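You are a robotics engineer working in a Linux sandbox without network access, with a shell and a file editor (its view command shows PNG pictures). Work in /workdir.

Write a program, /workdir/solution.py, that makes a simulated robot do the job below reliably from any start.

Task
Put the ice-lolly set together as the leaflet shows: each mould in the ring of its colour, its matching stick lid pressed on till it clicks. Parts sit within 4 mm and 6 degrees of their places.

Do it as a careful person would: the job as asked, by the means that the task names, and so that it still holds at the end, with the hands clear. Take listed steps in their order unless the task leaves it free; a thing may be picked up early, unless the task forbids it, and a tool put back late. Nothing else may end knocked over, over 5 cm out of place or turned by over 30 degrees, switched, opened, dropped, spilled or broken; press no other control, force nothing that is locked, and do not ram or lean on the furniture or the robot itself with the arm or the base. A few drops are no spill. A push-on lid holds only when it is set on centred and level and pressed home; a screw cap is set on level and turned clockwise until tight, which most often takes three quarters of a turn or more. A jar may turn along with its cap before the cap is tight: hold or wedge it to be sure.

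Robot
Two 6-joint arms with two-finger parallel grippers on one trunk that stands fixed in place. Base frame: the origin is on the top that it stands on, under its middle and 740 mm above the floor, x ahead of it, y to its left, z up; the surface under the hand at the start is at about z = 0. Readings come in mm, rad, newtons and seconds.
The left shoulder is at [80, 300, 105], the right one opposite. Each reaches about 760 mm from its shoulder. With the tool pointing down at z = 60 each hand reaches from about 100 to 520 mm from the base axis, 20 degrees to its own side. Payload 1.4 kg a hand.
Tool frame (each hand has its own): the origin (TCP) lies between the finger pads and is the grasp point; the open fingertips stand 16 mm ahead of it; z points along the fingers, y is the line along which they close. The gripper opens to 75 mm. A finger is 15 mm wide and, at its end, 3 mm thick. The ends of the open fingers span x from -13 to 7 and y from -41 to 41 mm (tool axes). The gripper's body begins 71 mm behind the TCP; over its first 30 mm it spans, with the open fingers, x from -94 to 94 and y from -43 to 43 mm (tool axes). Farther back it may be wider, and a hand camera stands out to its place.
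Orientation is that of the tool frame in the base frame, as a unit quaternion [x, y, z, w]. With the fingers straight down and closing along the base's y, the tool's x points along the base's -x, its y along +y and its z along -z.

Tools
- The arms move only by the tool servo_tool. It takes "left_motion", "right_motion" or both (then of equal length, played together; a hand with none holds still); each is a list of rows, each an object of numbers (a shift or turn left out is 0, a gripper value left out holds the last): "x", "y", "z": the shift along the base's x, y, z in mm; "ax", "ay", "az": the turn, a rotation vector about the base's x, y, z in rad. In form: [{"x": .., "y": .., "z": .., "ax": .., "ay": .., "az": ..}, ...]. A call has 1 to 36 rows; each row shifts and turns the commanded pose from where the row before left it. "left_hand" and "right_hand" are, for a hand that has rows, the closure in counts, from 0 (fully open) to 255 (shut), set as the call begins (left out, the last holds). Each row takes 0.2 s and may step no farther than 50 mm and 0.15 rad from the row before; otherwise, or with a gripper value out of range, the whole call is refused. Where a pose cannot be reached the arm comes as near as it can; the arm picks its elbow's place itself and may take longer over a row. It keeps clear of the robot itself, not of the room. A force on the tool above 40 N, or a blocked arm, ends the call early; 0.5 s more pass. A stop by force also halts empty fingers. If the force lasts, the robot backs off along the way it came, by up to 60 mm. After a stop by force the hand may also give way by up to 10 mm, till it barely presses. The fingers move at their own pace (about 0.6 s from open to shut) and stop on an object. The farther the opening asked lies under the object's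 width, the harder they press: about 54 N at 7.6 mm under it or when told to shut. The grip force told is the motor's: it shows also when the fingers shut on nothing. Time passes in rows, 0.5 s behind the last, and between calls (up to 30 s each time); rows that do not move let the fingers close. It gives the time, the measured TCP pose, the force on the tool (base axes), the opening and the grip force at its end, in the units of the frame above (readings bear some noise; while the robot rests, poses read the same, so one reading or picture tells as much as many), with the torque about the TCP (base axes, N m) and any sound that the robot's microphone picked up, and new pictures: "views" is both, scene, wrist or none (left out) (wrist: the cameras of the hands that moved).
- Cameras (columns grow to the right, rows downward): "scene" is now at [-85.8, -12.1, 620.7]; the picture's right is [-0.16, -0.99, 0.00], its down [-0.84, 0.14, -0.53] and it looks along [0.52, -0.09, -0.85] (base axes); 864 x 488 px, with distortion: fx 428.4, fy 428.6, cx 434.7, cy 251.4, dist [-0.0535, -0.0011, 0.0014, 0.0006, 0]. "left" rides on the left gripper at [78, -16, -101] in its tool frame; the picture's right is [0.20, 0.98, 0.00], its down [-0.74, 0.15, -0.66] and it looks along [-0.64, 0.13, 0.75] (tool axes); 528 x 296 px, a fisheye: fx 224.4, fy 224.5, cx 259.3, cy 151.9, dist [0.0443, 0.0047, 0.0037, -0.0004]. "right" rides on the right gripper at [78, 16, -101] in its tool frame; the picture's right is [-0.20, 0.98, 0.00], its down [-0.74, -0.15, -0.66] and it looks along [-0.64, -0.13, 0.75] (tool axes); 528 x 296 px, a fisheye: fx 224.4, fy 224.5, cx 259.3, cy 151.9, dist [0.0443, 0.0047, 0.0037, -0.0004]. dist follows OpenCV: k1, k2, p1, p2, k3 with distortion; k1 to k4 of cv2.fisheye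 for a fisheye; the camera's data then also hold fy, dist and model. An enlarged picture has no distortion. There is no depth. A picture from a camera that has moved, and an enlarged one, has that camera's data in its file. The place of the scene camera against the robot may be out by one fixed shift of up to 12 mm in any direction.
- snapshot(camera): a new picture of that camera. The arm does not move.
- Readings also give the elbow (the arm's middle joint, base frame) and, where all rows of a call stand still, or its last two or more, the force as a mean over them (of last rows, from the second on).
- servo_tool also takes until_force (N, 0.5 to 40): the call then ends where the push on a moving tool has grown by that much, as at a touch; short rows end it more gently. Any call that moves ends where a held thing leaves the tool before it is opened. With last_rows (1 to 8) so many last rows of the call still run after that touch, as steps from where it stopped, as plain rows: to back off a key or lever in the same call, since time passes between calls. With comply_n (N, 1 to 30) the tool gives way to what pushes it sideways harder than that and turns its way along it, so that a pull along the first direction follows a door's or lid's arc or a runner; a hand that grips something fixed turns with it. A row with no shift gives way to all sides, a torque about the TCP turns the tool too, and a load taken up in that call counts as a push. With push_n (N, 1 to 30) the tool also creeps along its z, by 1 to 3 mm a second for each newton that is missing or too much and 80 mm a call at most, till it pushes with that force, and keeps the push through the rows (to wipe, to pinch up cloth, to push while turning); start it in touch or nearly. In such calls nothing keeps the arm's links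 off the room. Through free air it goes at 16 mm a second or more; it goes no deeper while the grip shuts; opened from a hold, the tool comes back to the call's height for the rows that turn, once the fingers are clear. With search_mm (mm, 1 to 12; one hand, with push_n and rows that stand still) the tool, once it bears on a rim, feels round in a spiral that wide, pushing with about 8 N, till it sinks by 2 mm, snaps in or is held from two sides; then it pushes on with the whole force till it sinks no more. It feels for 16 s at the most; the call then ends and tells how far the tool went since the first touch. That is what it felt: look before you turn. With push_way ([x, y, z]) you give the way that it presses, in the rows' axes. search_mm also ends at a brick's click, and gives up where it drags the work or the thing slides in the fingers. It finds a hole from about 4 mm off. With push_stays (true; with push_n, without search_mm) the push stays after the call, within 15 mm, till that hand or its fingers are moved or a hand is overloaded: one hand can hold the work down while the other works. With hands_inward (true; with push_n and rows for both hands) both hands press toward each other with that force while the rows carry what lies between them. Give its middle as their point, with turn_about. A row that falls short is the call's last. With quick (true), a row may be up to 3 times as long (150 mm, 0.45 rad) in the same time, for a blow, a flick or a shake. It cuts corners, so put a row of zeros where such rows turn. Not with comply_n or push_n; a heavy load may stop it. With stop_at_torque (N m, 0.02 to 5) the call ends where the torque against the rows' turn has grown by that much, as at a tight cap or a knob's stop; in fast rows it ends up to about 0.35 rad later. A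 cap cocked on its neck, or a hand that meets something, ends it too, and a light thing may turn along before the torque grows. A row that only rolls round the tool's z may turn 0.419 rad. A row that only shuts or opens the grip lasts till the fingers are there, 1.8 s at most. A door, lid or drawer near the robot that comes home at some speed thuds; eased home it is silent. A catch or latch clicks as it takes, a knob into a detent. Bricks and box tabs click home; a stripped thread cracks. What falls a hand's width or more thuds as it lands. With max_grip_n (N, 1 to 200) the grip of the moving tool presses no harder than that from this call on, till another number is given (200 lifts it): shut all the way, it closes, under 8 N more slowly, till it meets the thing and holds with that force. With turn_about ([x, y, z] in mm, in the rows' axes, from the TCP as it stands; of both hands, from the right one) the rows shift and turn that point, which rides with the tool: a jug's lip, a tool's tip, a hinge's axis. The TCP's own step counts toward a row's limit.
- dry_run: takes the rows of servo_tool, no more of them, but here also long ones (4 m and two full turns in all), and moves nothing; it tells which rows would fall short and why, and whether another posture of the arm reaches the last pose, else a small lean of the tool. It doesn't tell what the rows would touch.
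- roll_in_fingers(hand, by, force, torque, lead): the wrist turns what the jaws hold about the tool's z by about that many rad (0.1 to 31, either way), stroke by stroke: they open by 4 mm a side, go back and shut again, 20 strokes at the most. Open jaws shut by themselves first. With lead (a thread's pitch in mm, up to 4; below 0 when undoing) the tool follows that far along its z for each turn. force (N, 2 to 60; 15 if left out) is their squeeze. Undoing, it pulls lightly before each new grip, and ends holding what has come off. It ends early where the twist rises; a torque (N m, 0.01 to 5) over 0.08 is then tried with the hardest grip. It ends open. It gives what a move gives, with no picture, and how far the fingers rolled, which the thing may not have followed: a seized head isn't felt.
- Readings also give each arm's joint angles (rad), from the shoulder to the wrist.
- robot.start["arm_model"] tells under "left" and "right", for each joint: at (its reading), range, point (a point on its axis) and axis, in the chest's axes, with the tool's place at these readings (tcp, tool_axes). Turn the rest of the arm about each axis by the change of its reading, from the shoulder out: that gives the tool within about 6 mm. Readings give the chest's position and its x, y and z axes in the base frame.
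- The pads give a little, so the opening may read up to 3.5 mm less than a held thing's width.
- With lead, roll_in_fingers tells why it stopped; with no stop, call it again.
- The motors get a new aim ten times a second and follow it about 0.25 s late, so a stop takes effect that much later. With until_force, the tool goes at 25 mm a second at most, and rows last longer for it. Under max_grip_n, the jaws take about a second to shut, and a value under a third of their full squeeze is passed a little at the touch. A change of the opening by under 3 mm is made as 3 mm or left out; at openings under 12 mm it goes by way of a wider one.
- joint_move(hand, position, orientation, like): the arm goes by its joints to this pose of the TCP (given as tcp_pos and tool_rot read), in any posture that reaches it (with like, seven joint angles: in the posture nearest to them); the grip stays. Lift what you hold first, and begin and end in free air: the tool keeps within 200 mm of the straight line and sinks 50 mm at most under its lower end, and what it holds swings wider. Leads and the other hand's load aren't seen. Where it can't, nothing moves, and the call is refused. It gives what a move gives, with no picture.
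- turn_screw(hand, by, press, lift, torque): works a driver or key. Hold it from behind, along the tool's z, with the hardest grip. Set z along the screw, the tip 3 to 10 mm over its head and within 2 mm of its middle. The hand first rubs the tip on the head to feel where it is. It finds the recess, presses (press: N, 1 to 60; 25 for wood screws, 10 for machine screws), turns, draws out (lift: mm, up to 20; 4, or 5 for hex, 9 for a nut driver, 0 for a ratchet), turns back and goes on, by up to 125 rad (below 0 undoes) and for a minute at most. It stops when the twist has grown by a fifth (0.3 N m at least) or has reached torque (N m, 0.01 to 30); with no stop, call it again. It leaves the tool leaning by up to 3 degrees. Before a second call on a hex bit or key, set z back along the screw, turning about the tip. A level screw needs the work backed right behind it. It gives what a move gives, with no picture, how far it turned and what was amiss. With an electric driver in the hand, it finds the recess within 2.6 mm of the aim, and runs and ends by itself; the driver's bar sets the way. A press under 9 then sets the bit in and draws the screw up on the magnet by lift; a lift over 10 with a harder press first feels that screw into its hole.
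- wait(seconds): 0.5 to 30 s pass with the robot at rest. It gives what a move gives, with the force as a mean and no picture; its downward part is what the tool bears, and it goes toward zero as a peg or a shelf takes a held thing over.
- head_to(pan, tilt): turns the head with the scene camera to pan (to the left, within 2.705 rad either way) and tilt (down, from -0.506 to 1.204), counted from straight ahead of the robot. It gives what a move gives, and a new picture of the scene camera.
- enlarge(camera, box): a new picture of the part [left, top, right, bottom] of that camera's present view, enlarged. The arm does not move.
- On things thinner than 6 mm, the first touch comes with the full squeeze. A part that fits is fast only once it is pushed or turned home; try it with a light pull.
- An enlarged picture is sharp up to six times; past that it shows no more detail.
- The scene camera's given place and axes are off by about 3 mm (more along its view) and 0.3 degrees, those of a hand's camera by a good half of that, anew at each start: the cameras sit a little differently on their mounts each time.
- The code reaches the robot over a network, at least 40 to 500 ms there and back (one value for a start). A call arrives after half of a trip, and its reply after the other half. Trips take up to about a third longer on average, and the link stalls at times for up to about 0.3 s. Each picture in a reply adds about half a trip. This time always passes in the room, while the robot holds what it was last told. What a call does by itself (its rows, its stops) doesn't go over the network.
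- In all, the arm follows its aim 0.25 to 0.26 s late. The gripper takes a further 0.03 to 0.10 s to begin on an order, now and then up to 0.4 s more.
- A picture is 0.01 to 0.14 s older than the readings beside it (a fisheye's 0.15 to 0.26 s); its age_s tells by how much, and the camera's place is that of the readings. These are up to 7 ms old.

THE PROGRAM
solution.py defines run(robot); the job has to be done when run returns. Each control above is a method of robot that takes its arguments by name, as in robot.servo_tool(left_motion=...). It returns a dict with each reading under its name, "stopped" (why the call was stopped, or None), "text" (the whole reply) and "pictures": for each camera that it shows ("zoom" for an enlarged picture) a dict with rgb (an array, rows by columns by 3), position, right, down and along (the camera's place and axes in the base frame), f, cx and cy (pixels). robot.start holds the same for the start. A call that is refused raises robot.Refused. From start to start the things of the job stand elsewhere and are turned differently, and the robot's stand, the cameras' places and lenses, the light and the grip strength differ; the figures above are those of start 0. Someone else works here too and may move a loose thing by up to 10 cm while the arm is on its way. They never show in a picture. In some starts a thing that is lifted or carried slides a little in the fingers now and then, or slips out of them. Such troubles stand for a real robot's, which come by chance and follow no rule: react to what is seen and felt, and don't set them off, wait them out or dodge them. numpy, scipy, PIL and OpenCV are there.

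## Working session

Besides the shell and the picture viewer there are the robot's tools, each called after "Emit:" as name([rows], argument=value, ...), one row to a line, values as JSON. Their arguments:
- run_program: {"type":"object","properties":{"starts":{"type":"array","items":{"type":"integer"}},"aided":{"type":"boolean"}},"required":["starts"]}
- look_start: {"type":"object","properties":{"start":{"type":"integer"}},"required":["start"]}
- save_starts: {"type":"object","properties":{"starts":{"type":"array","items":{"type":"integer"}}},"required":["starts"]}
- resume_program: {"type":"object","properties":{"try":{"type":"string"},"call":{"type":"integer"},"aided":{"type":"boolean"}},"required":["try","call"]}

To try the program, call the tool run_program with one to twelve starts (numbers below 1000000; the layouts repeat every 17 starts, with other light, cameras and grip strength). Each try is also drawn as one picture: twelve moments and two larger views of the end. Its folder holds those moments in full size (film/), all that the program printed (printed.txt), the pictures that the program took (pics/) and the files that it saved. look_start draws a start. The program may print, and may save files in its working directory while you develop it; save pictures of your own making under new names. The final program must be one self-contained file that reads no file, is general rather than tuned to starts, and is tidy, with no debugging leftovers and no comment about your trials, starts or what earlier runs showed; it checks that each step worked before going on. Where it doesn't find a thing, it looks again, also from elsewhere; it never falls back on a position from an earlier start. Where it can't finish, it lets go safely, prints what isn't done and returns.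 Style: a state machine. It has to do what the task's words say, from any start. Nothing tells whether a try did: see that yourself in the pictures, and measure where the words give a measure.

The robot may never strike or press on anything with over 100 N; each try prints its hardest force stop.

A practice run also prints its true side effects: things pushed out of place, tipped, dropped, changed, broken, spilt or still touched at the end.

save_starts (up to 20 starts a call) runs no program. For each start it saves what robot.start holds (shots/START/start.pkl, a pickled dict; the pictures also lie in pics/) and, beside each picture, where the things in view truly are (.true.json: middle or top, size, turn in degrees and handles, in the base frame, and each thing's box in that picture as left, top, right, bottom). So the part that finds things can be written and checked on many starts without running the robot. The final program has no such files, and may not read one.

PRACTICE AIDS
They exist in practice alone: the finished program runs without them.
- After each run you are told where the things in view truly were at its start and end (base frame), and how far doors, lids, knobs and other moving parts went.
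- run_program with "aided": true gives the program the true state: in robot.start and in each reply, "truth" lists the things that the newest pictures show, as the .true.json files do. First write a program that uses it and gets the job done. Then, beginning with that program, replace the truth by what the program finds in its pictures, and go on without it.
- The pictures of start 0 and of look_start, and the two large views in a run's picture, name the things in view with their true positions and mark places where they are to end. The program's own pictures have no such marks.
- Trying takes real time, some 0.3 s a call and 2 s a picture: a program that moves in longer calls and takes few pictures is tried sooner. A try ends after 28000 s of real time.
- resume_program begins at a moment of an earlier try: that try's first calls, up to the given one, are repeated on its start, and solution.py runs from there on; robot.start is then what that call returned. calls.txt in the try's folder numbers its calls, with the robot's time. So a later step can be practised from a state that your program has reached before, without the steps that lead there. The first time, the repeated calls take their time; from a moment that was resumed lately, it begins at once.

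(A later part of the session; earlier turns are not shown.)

View /workdir/v/all0.png

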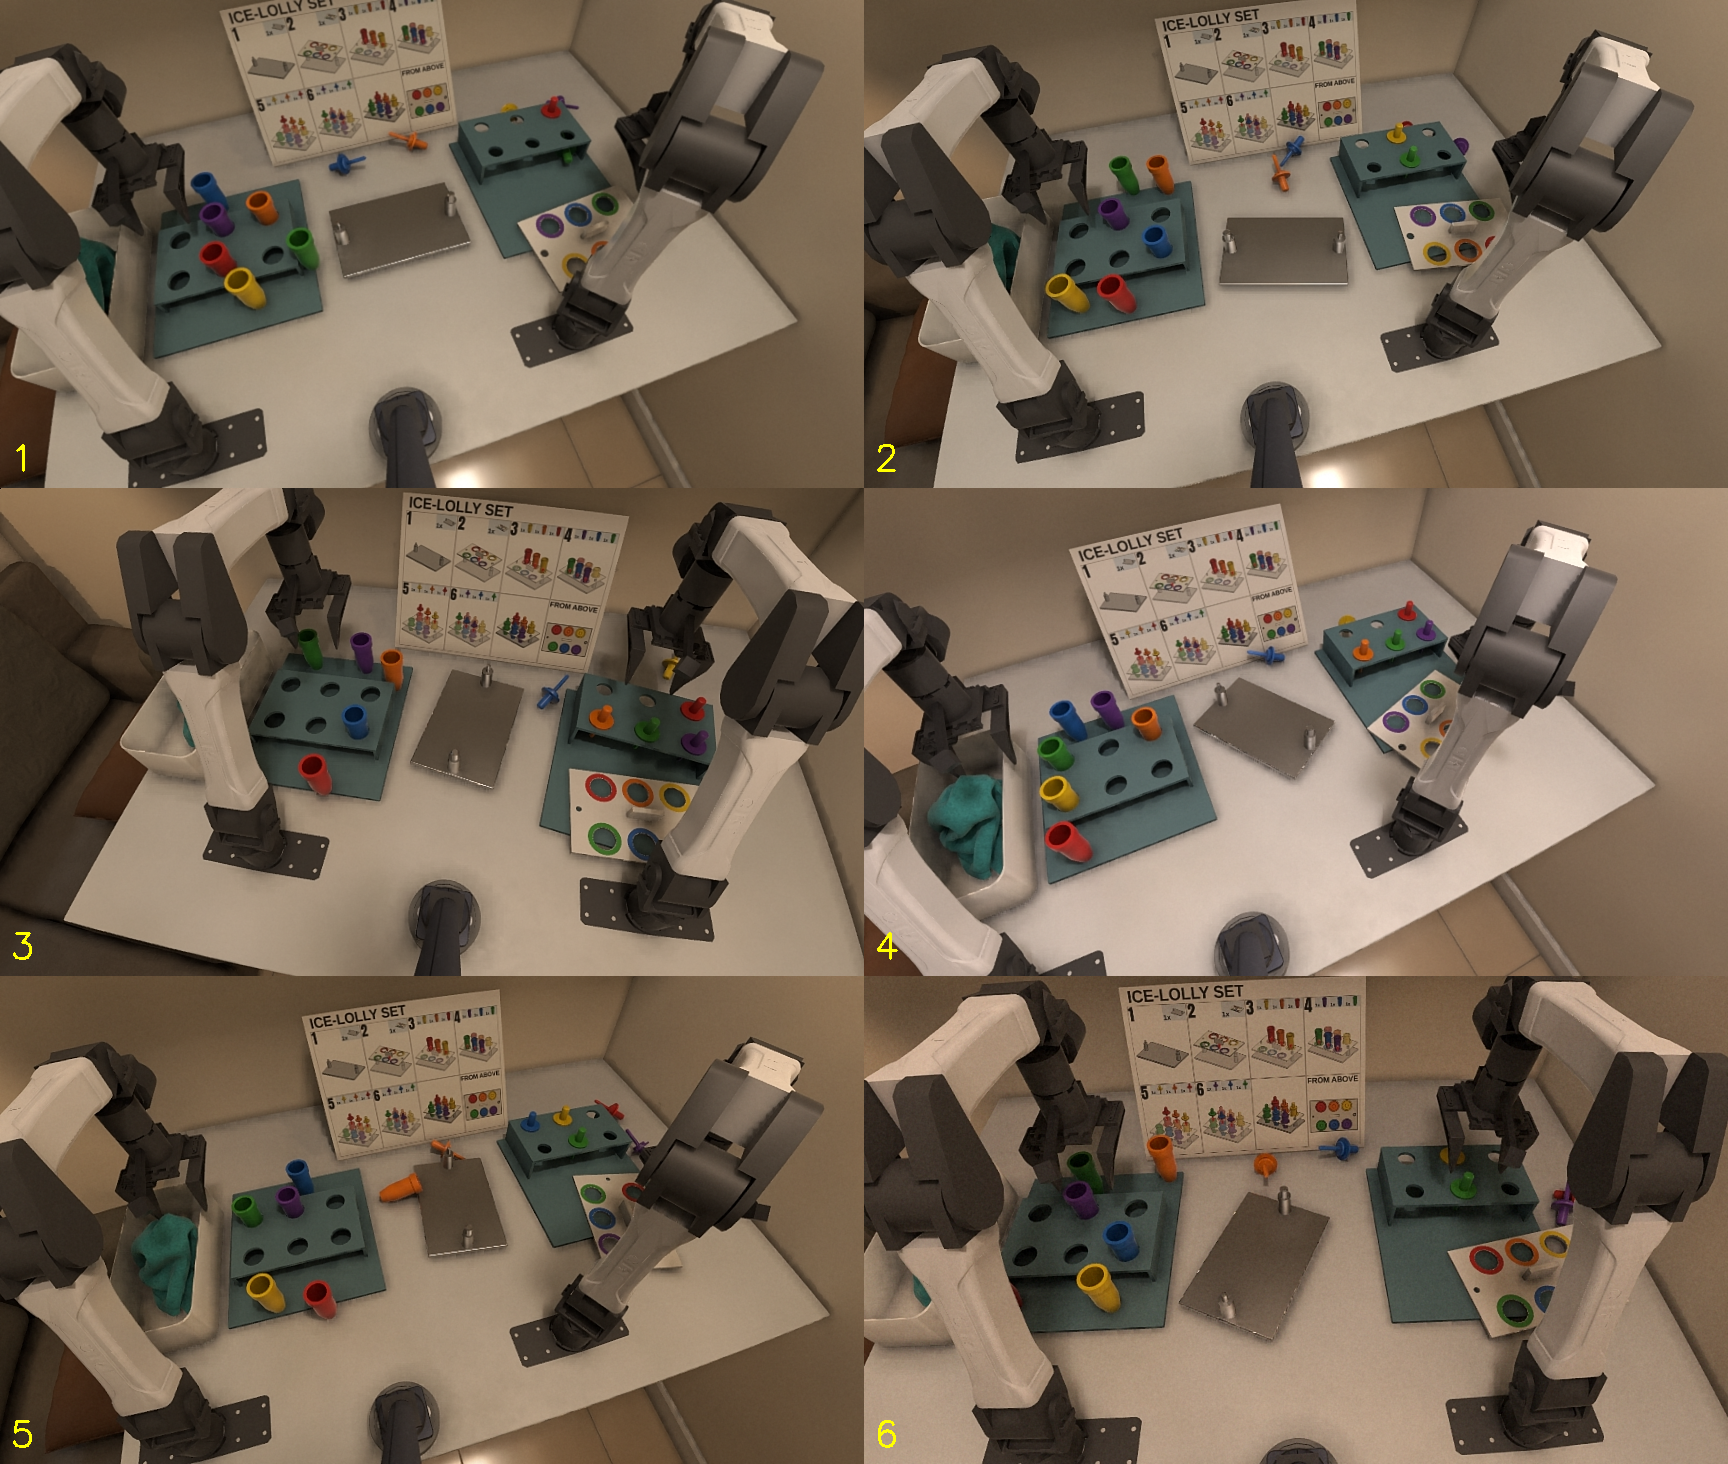

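View /workdir/v/all1.png

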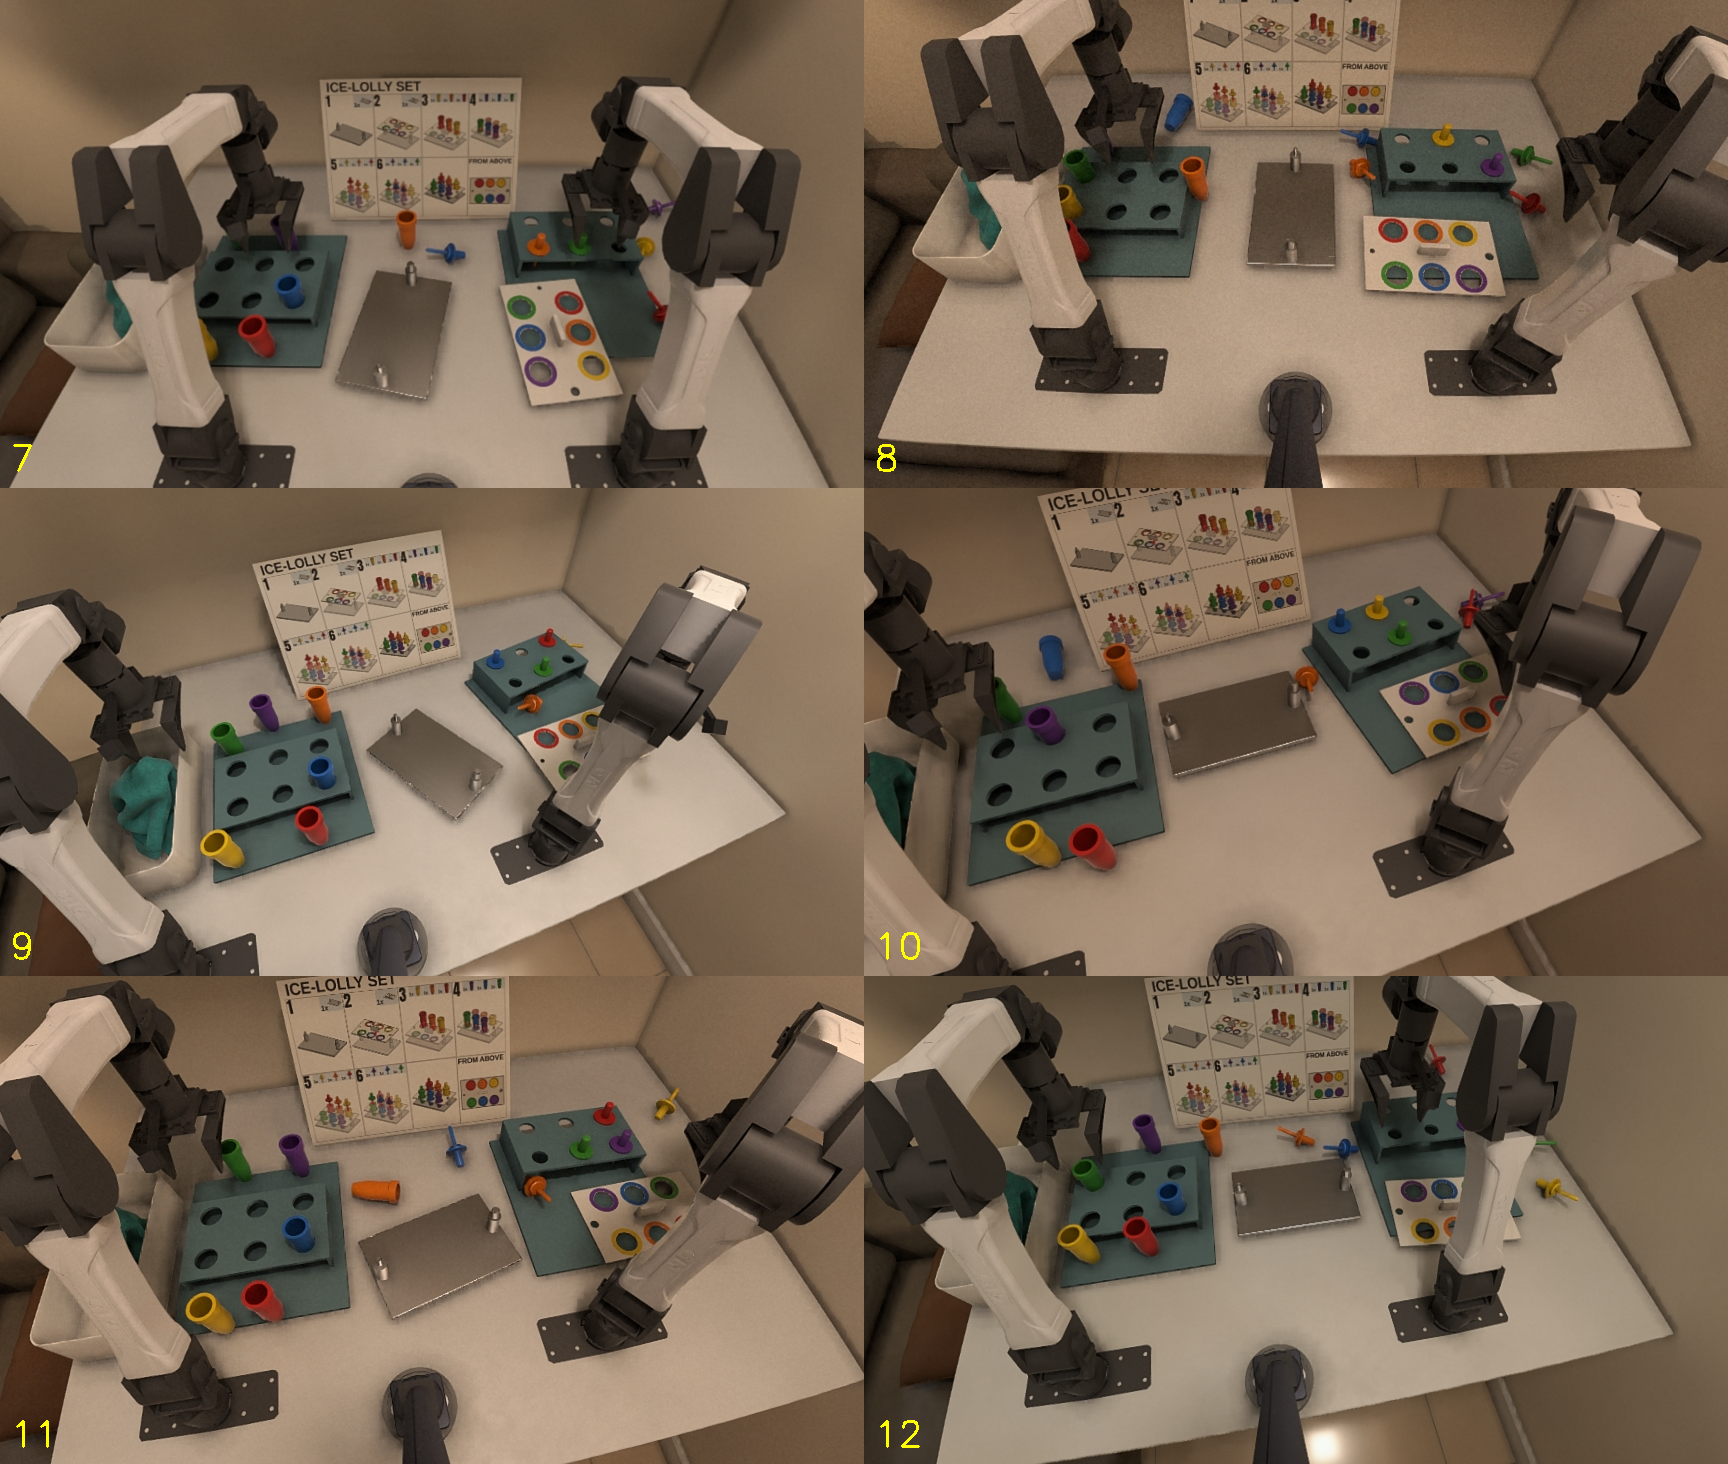

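View /workdir/v/all2.png

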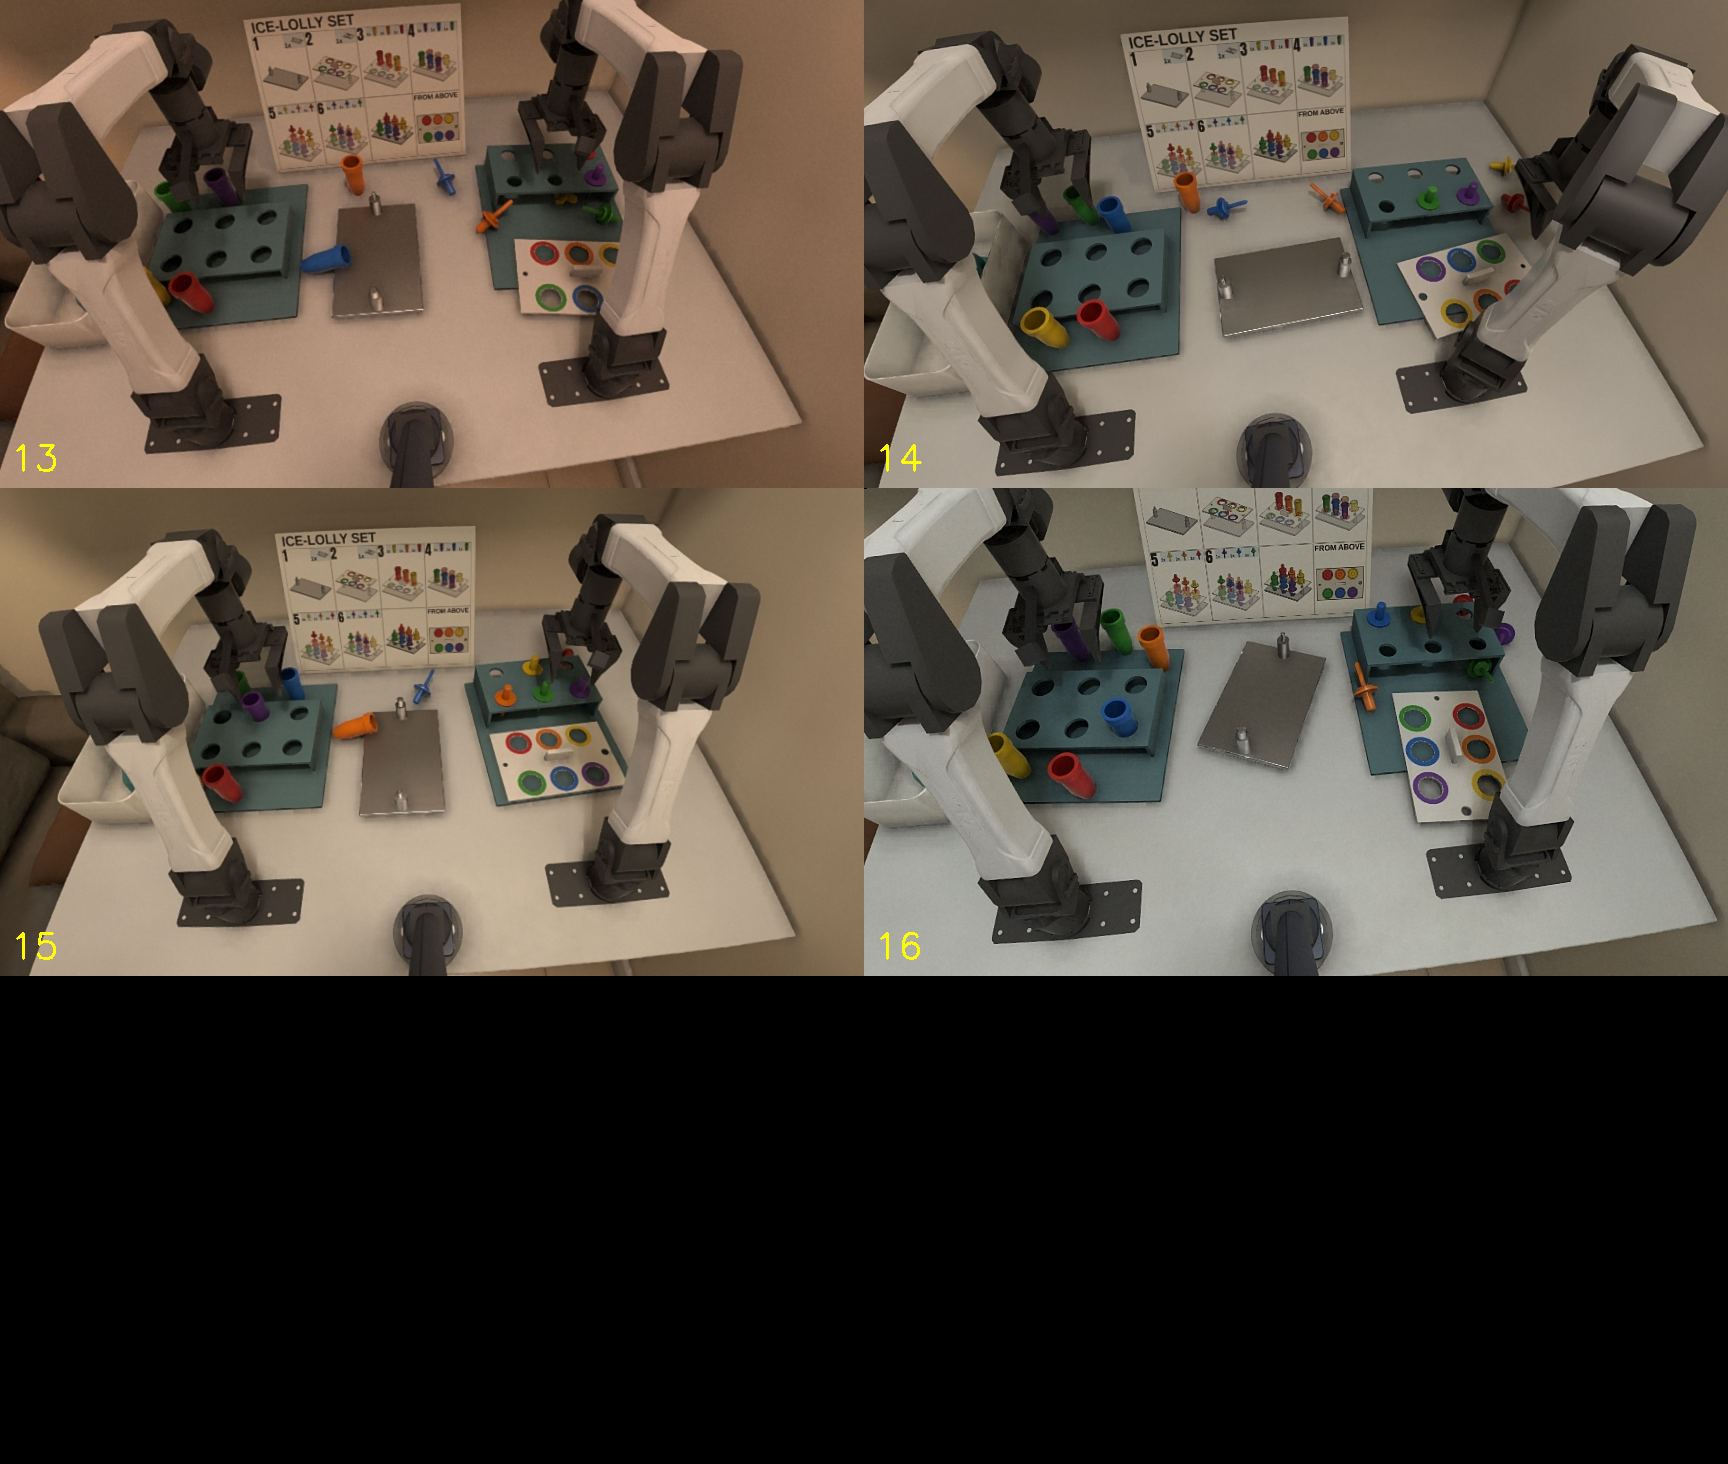

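```bash
cd /workdir; sed -n '120,400p' v/truth.txt | sed 's/lolly //; s/stick //; s/ \[240.0, 156.0, 68.0\]//; s/ \[236.0, 152.0, 34.0\]//' | grep -v t-shirt | tr -d '\n' | sed 's/---/\n---/g; s/   */; /g'
```

```text
--- 7; steel stand [295, 58, 34] -11.0 0; white rack plate [278, -221, 25] -174.0 0; green mould [497, 408, 51] -141.0 0; purple mould [485, 296, 51] -28.0 0; orange mould [504, 50, 43] 59.0 0; yellow mould [240, 381, 51] 180.0 0; red mould [246, 281, 51] -113.0 0; blue mould [330, 245, 51] -90.0 0; blue lid [463, -30, 24] -107.0 112; yellow lid [476, -446, 24] -8.0 112; red lid [318, -420, 32] -128.0 126; orange lid [439, -208, 56] -89.0 0; green lid [440, -288, 56] -89.0 0; purple lid [606, -534, 24] 64.0 112; left mould board [375, 325, 22] -90.0 0 [280.0, 310.0, 44.0]; right mould board [393, -288, 32] -89.0 0 [280.0, 310.0, 64.0]
--- 8; steel stand [361, 7, 34] 179.0 0; white rack plate [265, -237, 25] -93.0 0; green mould [415, 405, 51] -90.0 0; purple mould [511, 402, 51] 68.0 0; orange mould [395, 186, 51] -150.0 0; yellow mould [330, 405, 51] -90.0 0; red mould [258, 380, 51] 118.0 0; blue mould [619, 269, 18] -100.0 86; blue lid [543, -129, 24] -30.0 112; yellow lid [497, -285, 56] -90.0 0; red lid [376, -439, 24] -102.0 113; orange lid [450, -129, 24] 52.0 112; green lid [494, -485, 24] -83.0 112; purple lid [422, -365, 56] -90.0 0; left mould board [375, 325, 22] -90.0 0 [280.0, 310.0, 44.0]; right mould board [375, -285, 32] -90.0 0 [280.0, 310.0, 64.0]
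--- 9; steel stand [303, -173, 34] -151.0 0; white rack plate [226, -482, 25] -87.0 0; green mould [447, 206, 51] 13.0 0; purple mould [499, 131, 51] 0.0 0; orange mould [483, 19, 51] 164.0 0; yellow mould [217, 218, 51] 111.0 0; red mould [209, 74, 51] -18.0 0; blue mould [301, 40, 51] -90.0 0; blue lid [471, -386, 56] -79.0 0; yellow lid [517, -624, 23] 0.0 99; red lid [501, -543, 56] -79.0 0; orange lid [352, -418, 32] -98.0 112; green lid [412, -478, 56] -79.0 0; purple lid [324, -690, 24] -30.0 112; washing basket [355, 355, 45] 180.0 0 [300.0, 146.0, 90.0]
--- 10; steel stand [381, -77, 34] -90.0 0; white rack plate [293, -456, 25] 95.0 0; green mould [510, 287, 51] 130.0 0; purple mould [418, 208, 51] -91.0 0; orange mould [517, 84, 51] 88.0 0; yellow mould [228, 231, 51] 62.0 0; red mould [202, 157, 43] -93.0 0; blue mould [625, 216, 18] -100.0 86; blue lid [484, -303, 56] -82.0 0; yellow lid [496, -382, 56] -82.0 0; red lid [491, -595, 24] -5.0 112; orange lid [413, -217, 24] 75.0 112; green lid [421, -393, 56] -82.0 0; purple lid [507, -635, 24] 158.0 112; left mould board [378, 209, 22] -91.0 0 [280.0, 310.0, 44.0]
--- 11; steel stand [242, -74, 34] -75.0 0; white rack plate [244, -461, 25] 92.0 0; green mould [473, 265, 51] 66.0 0; purple mould [462, 153, 51] 137.0 0; orange mould [383, 18, 19] 158.0 86; yellow mould [173, 278, 51] 92.0 0; red mould [178, 201, 51] 129.0 0; blue mould [280, 145, 51] -90.0 0; blue lid [458, -150, 24] 158.0 112; yellow lid [499, -639, 24] -79.0 112; red lid [443, -446, 56] -90.0 0; orange lid [321, -273, 32] -21.0 112; green lid [367, -366, 56] -90.0 0; purple lid [368, -446, 56] -90.0 0; left mould board [325, 225, 22] -90.0 0 [280.0, 310.0, 44.0]
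--- 12; steel stand [345, -80, 34] -90.0 0; white rack plate [256, -379, 25] 84.0 0; green mould [415, 305, 51] -90.0 0; purple mould [518, 199, 51] 50.0 0; orange mould [492, 67, 43] 174.0 0; yellow mould [269, 308, 51] 119.0 0; red mould [265, 199, 51] -87.0 0; blue mould [330, 145, 51] -90.0 0; blue lid [437, -198, 24] 158.0 112; yellow lid [255, -610, 24] -100.0 112; red lid [704, -522, 24] -65.0 112; orange lid [490, -110, 24] -109.0 113; green lid [384, -629, 24] 145.0 112; purple lid [422, -465, 56] -90.0 0; left mould board [375, 225, 22] -90.0 0 [280.0, 310.0, 44.0]; right mould board [375, -385, 32] -90.0 0 [280.0, 310.0, 64.0]
--- 13; steel stand [326, 43, 34] 178.0 0; white rack plate [235, -321, 25] -99.0 0; green mould [468, 426, 51] 84.0 0; purple mould [489, 337, 51] -72.0 0; orange mould [499, 78, 43] -37.0 0; yellow mould [276, 425, 51] 176.0 0; red mould [254, 342, 51] -24.0 0; blue mould [315, 136, 25] 127.0 70; blue lid [498, -104, 24] -131.0 112; yellow lid [418, -324, 32] -131.0 112; red lid [493, -397, 56] -94.0 0; orange lid [374, -185, 32] 92.0 126; green lid [357, -392, 32] -71.0 112; purple lid [418, -392, 56] -94.0 0; right mould board [377, -309, 32] -94.0 0 [280.0, 310.0, 64.0]; left mould board [375, 325, 22] -90.0 0 [280.0, 310.0, 44.0]
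--- 14; steel stand [270, -52, 34] -87.0 0; white rack plate [222, -385, 25] 99.0 0; green mould [469, 308, 51] -39.0 0; purple mould [458, 386, 51] -33.0 0; orange mould [476, 109, 43] -160.0 0; yellow mould [217, 326, 51] -152.0 0; red mould [218, 243, 51] -179.0 0; blue mould [427, 241, 51] -12.0 0; blue lid [450, 40, 24] 53.0 112; yellow lid [476, -578, 24] 148.0 112; red lid [369, -540, 24] -107.0 112; orange lid [444, -160, 24] -161.0 112; green lid [372, -335, 56] -90.0 0; purple lid [372, -415, 56] -90.0 0; left mould board [325, 275, 22] -90.0 0 [280.0, 310.0, 44.0]; right mould board [325, -335, 32] -90.0 0 [280.0, 310.0, 64.0]
--- 15; steel stand [316, 36, 34] 0.0 0; white rack plate [295, -268, 25] -85.0 0; green mould [476, 373, 51] 78.0 0; purple mould [415, 325, 51] -90.0 0; orange mould [385, 133, 24] 20.0 72; yellow mould [270, 432, 51] 145.0 0; red mould [248, 349, 51] 66.0 0; blue mould [478, 264, 51] -86.0 0; blue lid [492, -16, 24] 119.0 112; yellow lid [492, -251, 56] -85.0 0; red lid [565, -367, 24] -6.0 112; orange lid [410, -178, 56] -85.0 0; green lid [417, -258, 56] -85.0 0; purple lid [424, -337, 56] -85.0 0; right mould board [370, -262, 32] -85.0 0 [280.0, 310.0, 64.0]; left mould board [375, 325, 22] -90.0 0 [280.0, 310.0, 44.0]
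--- 16; steel stand [381, 9, 34] 158.0 0; white rack plate [246, -279, 25] 177.0 0; green mould [524, 263, 51] -9.0 0; purple mould [516, 344, 51] 136.0 0; orange mould [474, 191, 51] 89.0 0; yellow mould [280, 404, 51] -162.0 0; red mould [235, 293, 51] -70.0 0; blue mould [324, 231, 51] -95.0 0; blue lid [497, -205, 56] -90.0 0; yellow lid [497, -285, 56] -90.0 0; red lid [559, -394, 24] -3.0 112; orange lid [373, -159, 32] -141.0 112; green lid [390, -373, 32] -27.0 112; purple lid [474, -445, 24] -37.0 113; right mould board [375, -285, 32] -90.0 0 [280.0, 310.0, 64.0]; left mould board [375, 307, 22] -95.0 0 [280.0, 310.0, 44.0]
```

```bash
cd /workdir; cat > solution.py <<'EOF'
import numpy as np
def run(robot):
    print(robot.start.keys())
    r=robot.head_to(pan=0.0, tilt=0.65)
    print(r['text'])
    p=r['pictures']['scene']
    def proj(P):
        d=np.array(P)-p['position']
        return p['cx']+p['f']*(d@p['right'])/(d@p['along']), p['cy']+p['f']*(d@p['down'])/(d@p['along'])
    def z(P,w):
        u,v=proj(P)
        r=robot.enlarge(camera='scene', box=[int(u-w),int(v-w*0.565),int(u+w),int(v+w*0.565)])
        q=r['pictures']['zoom']
        print({k:(v if k!='rgb' else v.shape) for k,v in q.items()})
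        return r
    r=z([660,0,140],130); print(r['text'])
    for y in (110,-110):
      for zz in (70,200):
        z([660,y,zz],60)
    r=robot.head_to(pan=0.0, tilt=1.0)
    p=r['pictures']['scene']
    z([353,-59,20],90)
    z([246,-367,20],90)
    z([526,-132,24],40)
    z([421,-381,56],70)
    z([131,140,19],70)
    z([245,219,51],70)
    print(r.get('truth'))
EOF
```

```text
(no output)
```

Emit:
run_program(starts=[0], aided=true)

```text
start 0: the program ran to its end; ended at 6 s after 13 calls; force stops 0; side effects: none; picture: runs/002_start0/film.png
truly, at the start (base frame, mm): steel lolly stand middle [353.0, -59.0, 34.0], turned 92.0 degrees; white rack plate middle [246.0, -367.0, 25.0], turned -111.0 degrees; green lolly mould middle [490.0, 233.0, 51.0], turned -99.0 degrees; purple lolly mould middle [415.0, 225.0, 51.0], turned -90.0 degrees; orange lolly mould middle [503.0, 124.0, 51.0], turned 50.0 degrees; yellow lolly mould middle [131.0, 140.0, 19.0], turned 90.0 degrees; red lolly mould middle [245.0, 219.0, 51.0], turned 163.0 degrees; blue lolly mould middle [498.0, 307.0, 51.0], turned -89.0 degrees; blue stick lid middle [526.0, -132.0, 24.0], turned -152.0 degrees; yellow stick lid middle [555.0, -363.0, 24.0], turned -26.0 degrees; red stick lid middle [441.0, -552.0, 24.0], turned -120.0 degrees; orange stick lid middle [414.0, -301.0, 56.0], turned -85.0 degrees; green stick lid middle [421.0, -381.0, 56.0], turned -85.0 degrees; purple stick lid middle [429.0, -460.0, 56.0], turned -85.0 degrees; left mould board middle [375.0, 225.0, 22.0], turned -90.0 degrees; small teal t-shirt middle [369.0, 449.0, 43.0], its own corners (two of the hem, then the upper outer ends) [[363.0, 514.0, 5.0], [372.0, 456.0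, 5.0], [263.0, 413.0, 5.0], [444.0, 502.0, 5.0]], the middle of its top edge [347.0, 403.0, 12.0], 16% lying open
truly, at the end (base frame, mm): steel lolly stand middle [353.0, -59.0, 34.0], turned 92.0 degrees; white rack plate middle [246.0, -367.0, 25.0], turned -111.0 degrees; green lolly mould middle [490.0, 233.0, 51.0], turned -99.0 degrees; purple lolly mould middle [415.0, 225.0, 51.0], turned -90.0 degrees; orange lolly mould middle [503.0, 124.0, 51.0], turned 50.0 degrees; yellow lolly mould middle [131.0, 140.0, 19.0], turned 90.0 degrees; red lolly mould middle [245.0, 219.0, 51.0], turned 163.0 degrees; blue lolly mould middle [498.0, 307.0, 51.0], turned -89.0 degrees; blue stick lid middle [526.0, -132.0, 24.0], turned -152.0 degrees; yellow stick lid middle [555.0, -363.0, 24.0], turned -26.0 degrees; red stick lid middle [441.0, -552.0, 24.0], turned -120.0 degrees; orange stick lid middle [414.0, -301.0, 56.0], turned -85.0 degrees; green stick lid middle [421.0, -381.0, 56.0], turned -85.0 degrees; purple stick lid middle [429.0, -460.0, 56.0], turned -85.0 degrees; left mould board middle [375.0, 225.0, 22.0], turned -90.0 degrees; small teal t-shirt middle [369.0, 449.0, 43.0], its own corners (two of the hem, then the upper outer ends) [[363.0, 514.0, 5.0], [372.0, 456.0, 5.0], [263.0, 413.0, 5.0], [444.0, 502.0, 5.0]], the middle of its top edge [347.0, 403.0, 12.0], 16% lying open
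3)}
[{'name': 'steel lolly stand', 'centre': [353.0, -59.0, 34.0], 'size': [240.0, 156.0, 68.0], 'yaw': 92.0, 'tilt': 0, 'foot_top_z': [0.0, 68.0]}, {'name': 'white rack plate', 'centre': [246.0, -367.0, 25.0], 'size': [236.0, 152.0, 34.0], 'yaw': -111.0, 'tilt': 0, 'foot_top_z': [8.0, 42.0]}, {'name': 'green lolly mould', 'centre': [490.0, 233.0, 51.0], 'size': [42.0, 42.0, 85.0], 'yaw': -99.0, 'tilt': 0, 'foot_top_z': [8.0, 93.0]}, {'name': 'purple lolly mould', 'centre': [415.0, 225.0, 51.0], 'size': [42.0, 42.0, 85.0], 'yaw': -90.0, 'tilt': 0, 'foot_top_z': [8.0, 93.0]}, {'name': 'orange lolly mould', 'centre': [503.0, 124.0, 51.0], 'size': [42.0, 42.0, 85.0], 'yaw': 50.0, 'tilt': 0, 'foot_top_z': [8.0, 93.0]}, {'name': 'yellow lolly mould', 'centre': [131.0, 140.0, 19.0], 'size': [42.0, 42.0, 85.0], 'yaw': 90.0, 'tilt': 86, 'foot_top_z': [-11.0, 49.0]}, {'name': 'red lolly mould', 'centre': [245.0, 219.0, 51.0], 'size': [42.0, 42.0, 85.0], 'yaw': 163.0, 'tilt': 0, 'foot_top_z': [8.0, 93.0]}, {'name': 'blue lolly mould', 'centre': [498.0, 307.0, 51.0], 'size': [42.0, 42.0, 85.0], 'yaw': -89.0, 'tilt': 0, 'foot_top_z': [8.0, 93.0]}, {'name': 'blue stick lid', 'centre': [526.0, -132.0, 24.0], 'size': [43.0, 43.0, 88.0], 'yaw': -152.0, 'tilt': 112, 'foot_top_z': [-20.0, 68.0]}, {'name': 'yellow stick lid', 'centre': [555.0, -363.0, 24.0], 'size': [43.0, 43.0, 88.0], 'yaw': -26.0, 'tilt': 113, 'foot_top_z': [-12.0, 61.0]}, {'name': 'red stick lid', 'centre': [441.0, -552.0, 24.0], 'size': [43.0, 43.0, 88.0], 'yaw': -120.0, 'tilt': 112, 'foot_top_z': [-16.0, 64.0]}, {'name': 'orange stick lid', 'centre': [414.0, -301.0, 56.0], 'size': [43.0, 43.0, 88.0], 'yaw': -85.0, 'tilt': 0, 'foot_top_z': [12.0, 100.0]}, {'name': 'green stick lid', 'centre': [421.0, -381.0, 56.0], 'size':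 [43.0, 43.0, 88.0], 'yaw': -85.0, 'tilt': 0, 'foot_top_z': [12.0, 100.0]}, {'name': 'purple stick lid', 'centre': [429.0, -460.0, 56.0], 'size': [43.0, 43.0, 88.0], 'yaw': -85.0, 'tilt': 0, 'foot_top_z': [12.0, 100.0]}, {'name': 'left mould board', 'centre': [375.0, 225.0, 22.0], 'size': [280.0, 310.0, 44.0], 'yaw': -90.0, 'tilt': 0, 'foot_top_z': [0.0, 44.0]}, {'name': 'small teal t-shirt', 'centre': [369.0, 449.0, 43.0], 'corners': [[260.0, 390.0, 16.0], [442.0, 404.0, 7.0], [462.0, 518.0, 17.0], [290.0, 488.0, 12.0]], 'top_z': 135.0, 'own_corners': [[363.0, 514.0, 5.0], [372.0, 456.0, 5.0], [263.0, 413.0, 5.0], [444.0, 502.0, 5.0]], 'lies_open': 0.16, 'neck': [347.0, 403.0, 12.0]}]
```

```bash
cd /workdir; ls runs/002_start0 runs/002_start0/*/; cat runs/002_start0/printed.txt | cut -c1-400 | head -70; cat runs/002_start0/calls.txt
```

```text
runs/002_start0:
calls.txt
film
film.png
pics
printed.txt
solution.py

runs/002_start0/film/:
00_0s.png
01_0s.png
02_1s.png
03_1s.png
04_1s.png
05_1s.png
06_4s.png
07_4s.png
08_4s.png
09_4s.png
10_6s.png
11_6s.png

runs/002_start0/pics/:
000_left.json
000_left.png
000_right.json
000_right.png
000_scene.json
000_scene.png
001_scene.json
001_scene.png
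002_zoom.json
002_zoom.png
003_zoom.json
003_zoom.png
004_zoom.json
004_zoom.png
005_zoom.json
005_zoom.png
006_zoom.json
006_zoom.png
007_scene.json
007_scene.png
008_zoom.json
008_zoom.png
009_zoom.json
009_zoom.png
010_zoom.json
010_zoom.png
011_zoom.json
011_zoom.png
012_zoom.json
012_zoom.png
013_zoom.json
013_zoom.png
dict_keys(['stopped', 'text', 'time', 'left_tcp_pos', 'left_tool_rot', 'left_ft_force', 'left_torque', 'left_finger_gap', 'left_finger_force', 'left_joint angles', 'left_elbow', 'right_tcp_pos', 'right_tool_rot', 'right_ft_force', 'right_torque', 'right_finger_gap', 'right_finger_force', 'right_joint angles', 'right_elbow', 'chest position', 'chest axes', 'head pan, tilt', 'truth', 'pictures', 'ar
time: 1.4
left_tcp_pos: [399.6, 296.7, 130.3]
left_tool_rot: [-0.003, 1.0, -0.004, 0.004]
left_ft_force: [0.1, 0.4, -0.6]
left_torque: [-0.02, 0.03, 0.02]
left_finger_gap: 74.9
left_finger_force: 0.1
left_joint angles: [0.003, 0.433, 0.0, 1.272, 1.428, 1.562, 0.012]
left_elbow: [190.9, 299.1, 345.2]
right_tcp_pos: [228.2, -499.7, 130.7]
right_tool_rot: [0.004, 1.0, 0.001, -0.006]
right_ft_force: [0.2, -0.7, 0.1]
right_torque: [0.05, 0.01, 0.01]
right_finger_gap: 74.9
right_finger_force: 0.1
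right_joint angles: [-0.752, 0.084, 0.0, 1.719, 1.349, 1.578, -0.742]
right_elbow: [91.0, -329.2, 367.9]
chest position: [-0.0, 0.1, 105.1]
chest axes: [[1.0, 0.0, 0.0], [0.0, 1.0, 0.0], [0.0, 0.0, 1.0]]
head pan, tilt: [-0.002, 0.651]
{'position': array([-6.370e+01, -1.000e-01,  6.521e+02]), 'right': array([-9.e-04, -1.e+00,  0.e+00]), 'down': array([-6.059e-01,  6.000e-04, -7.955e-01]), 'along': array([ 0.7955, -0.0008, -0.6059]), 'f': 1407.7, 'cx': 434.5, 'cy': 296.2, 'age_s': 0.026, 'rgb': (486, 864, 3)}
3.29 times; it has an f, cx and cy of its own
{'position': array([-6.370e+01, -1.000e-01,  6.521e+02]), 'right': array([-9.e-04, -1.e+00,  0.e+00]), 'down': array([-6.059e-01,  6.000e-04, -7.955e-01]), 'along': array([ 0.7955, -0.0008, -0.6059]), 'f': 3052.7, 'cx': 802.1, 'cy': 167.3, 'age_s': 0.028, 'rgb': (486, 864, 3)}
{'position': array([-6.370e+01, -1.000e-01,  6.521e+02]), 'right': array([-9.e-04, -1.e+00,  0.e+00]), 'down': array([-6.059e-01,  6.000e-04, -7.955e-01]), 'along': array([ 0.7955, -0.0008, -0.6059]), 'f': 3040.4, 'cx': 837.3, 'cy': 531.4, 'age_s': 0.02, 'rgb': (486, 864, 3)}
{'position': array([-6.370e+01, -1.000e-01,  6.521e+02]), 'right': array([-9.e-04, -1.e+00,  0.e+00]), 'down': array([-6.059e-01,  6.000e-04, -7.955e-01]), 'along': array([ 0.7955, -0.0008, -0.6059]), 'f': 3056.9, 'cx': 71.3, 'cy': 167.5, 'age_s': 0.042, 'rgb': (486, 864, 3)}
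{'position': array([-6.370e+01, -1.000e-01,  6.521e+02]), 'right': array([-9.e-04, -1.e+00,  0.e+00]), 'down': array([-6.059e-01,  6.000e-04, -7.955e-01]), 'along': array([ 0.7955, -0.0008, -0.6059]), 'f': 3040.4, 'cx': 44.2, 'cy': 531.4, 'age_s': 0.03, 'rgb': (486, 864, 3)}
{'position': array([-8.390e+01, -1.000e-01,  6.217e+02]), 'right': array([-9.e-04, -1.e+00,  0.e+00]), 'down': array([-8.414e-01,  8.000e-04, -5.405e-01]), 'along': array([ 5.405e-01, -5.000e-04, -8.414e-01]), 'f': 2044.9, 'cx': 271.7, 'cy': 363.1, 'age_s': 0.031, 'rgb': (486, 864, 3)}
{'position': array([-8.390e+01, -1.000e-01,  6.217e+02]), 'right': array([-9.e-04, -1.e+00,  0.e+00]), 'down': array([-8.414e-01,  8.000e-04, -5.405e-01]), 'along': array([ 5.405e-01, -5.000e-04, -8.414e-01]), 'f': 1948.6, 'cx': -637.0, 'cy': 108.0, 'age_s': 0.02, 'rgb': (486, 864, 3)}
{'position': array([-8.390e+01, -1.000e-01,  6.217e+02]), 'right': array([-9.e-04, -1.e+00,  0.e+00]), 'down': array([-8.414e-01,  8.000e-04, -5.405e-01]), 'along': array([ 5.405e-01, -5.000e-04, -8.414e-01]), 'f': 4444.2, 'cx': -271.0, 'cy': 1269.9, 'age_s': 0.022, 'rgb': (486, 864, 3)}
{'position': array([-8.390e+01, -1.000e-01,  6.217e+02]), 'right': array([-9.e-04, -1.e+00,  0.e+00]), 'down': array([-8.414e-01,  8.000e-04, -5.405e-01]), 'along': array([ 5.405e-01, -5.000e-04, -8.414e-01]), 'f': 2506.6, 'cx': -867.3, 'cy': 657.6, 'age_s': 0.024, 'rgb': (486, 864, 3)}
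{'position': array([-8.390e+01, -1.000e-01,  6.217e+02]), 'right': array([-9.e-04, -1.e+00,  0.e+00]), 'down': array([-8.414e-01,  8.000e-04, -5.405e-01]), 'along': array([ 5.405e-01, -5.000e-04, -8.414e-01]), 'f': 2582.3, 'cx': 1022.1, 'cy': -359.4, 'age_s': 0.046, 'rgb': (486, 864, 3)}
{'position': array([-8.390e+01, -1.000e-01,  6.217e+02]), 'right': array([-9.e-04, -1.e+00,  0.e+00]), 'down': array([-8.414e-01,  8.000e-04, -5.405e-01]), 'along': array([ 5.405e-01, -5.000e-04, -8.414e-01]), 'f': 2585.7, 'cx': 1309.8, 'cy': 120.8, 'age_s': 0.038, 'rgb': (486, 864, 3)}
[{'name': 'steel lolly stand', 'centre': [353.0, -59.0, 34.0], 'size': [240.0, 156.0, 68.0], 'yaw': 92.0, 'tilt': 0, 'foot_top_z': [0.0, 68.0]}, {'name': 'white rack plate', 'centre': [246.0, -367.0, 25.0], 'size': [236.0, 152.0, 34.0], 'yaw': -111.0, 'tilt': 0, 'foot_top_z': [8.0, 42.0]}, {'name': 'green lolly mould', 'centre': [490.0, 233.0, 51.0], 'size': [42.0, 42.0, 85.0], 'yaw': -99.0, 'tilt
1 1.4 s head_to
2 1.6 s enlarge
3 1.9 s enlarge
4 2.2 s enlarge
5 2.5 s enlarge
6 2.8 s enlarge
7 4.3 s head_to
8 4.6 s enlarge
9 4.8 s enlarge
10 5.1 s enlarge
11 5.4 s enlarge
12 5.7 s enlarge
13 5.9 s enlarge
```

```bash
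cd /workdir; cat > mont.py <<'EOF'
import sys, cv2, numpy as np
def mont(files, out, cols=2, w=None, labels=None):
    ims=[cv2.imread(f) if isinstance(f,str) else f for f in files]
    if w: ims=[cv2.resize(i,(w,int(i.shape[0]*w/i.shape[1])),interpolation=cv2.INTER_AREA) for i in ims]
    H=max(i.shape[0] for i in ims); W=max(i.shape[1] for i in ims)
    rows=(len(ims)+cols-1)//cols
    M=np.zeros((rows*H,cols*W,3),np.uint8)
    for k,i in enumerate(ims):
        M[k//cols*H:k//cols*H+i.shape[0],k%cols*W:k%cols*W+i.shape[1]]=i
        lab=labels[k] if labels else (files[k].split('/')[-1][:-4] if isinstance(files[k],str) else str(k))
        cv2.putText(M,lab,(k%cols*W+3,k//cols*H+14),0,0.45,(0,255,255),1)
    cv2.imwrite(out,M)
if __name__=='__main__':
    mont(sys.argv[4:],sys.argv[1],int(sys.argv[2]),int(sys.argv[3]) or None)
EOF
P=runs/002_start0/pics; python3 mont.py v/a.png 2 0 $P/004_zoom.png $P/006_zoom.png $P/003_zoom.png $P/005_zoom.png; python3 mont.py v/b.png 2 0 $P/00[89]_zoom.png $P/01?_zoom.png
```

```text
(no output)
```

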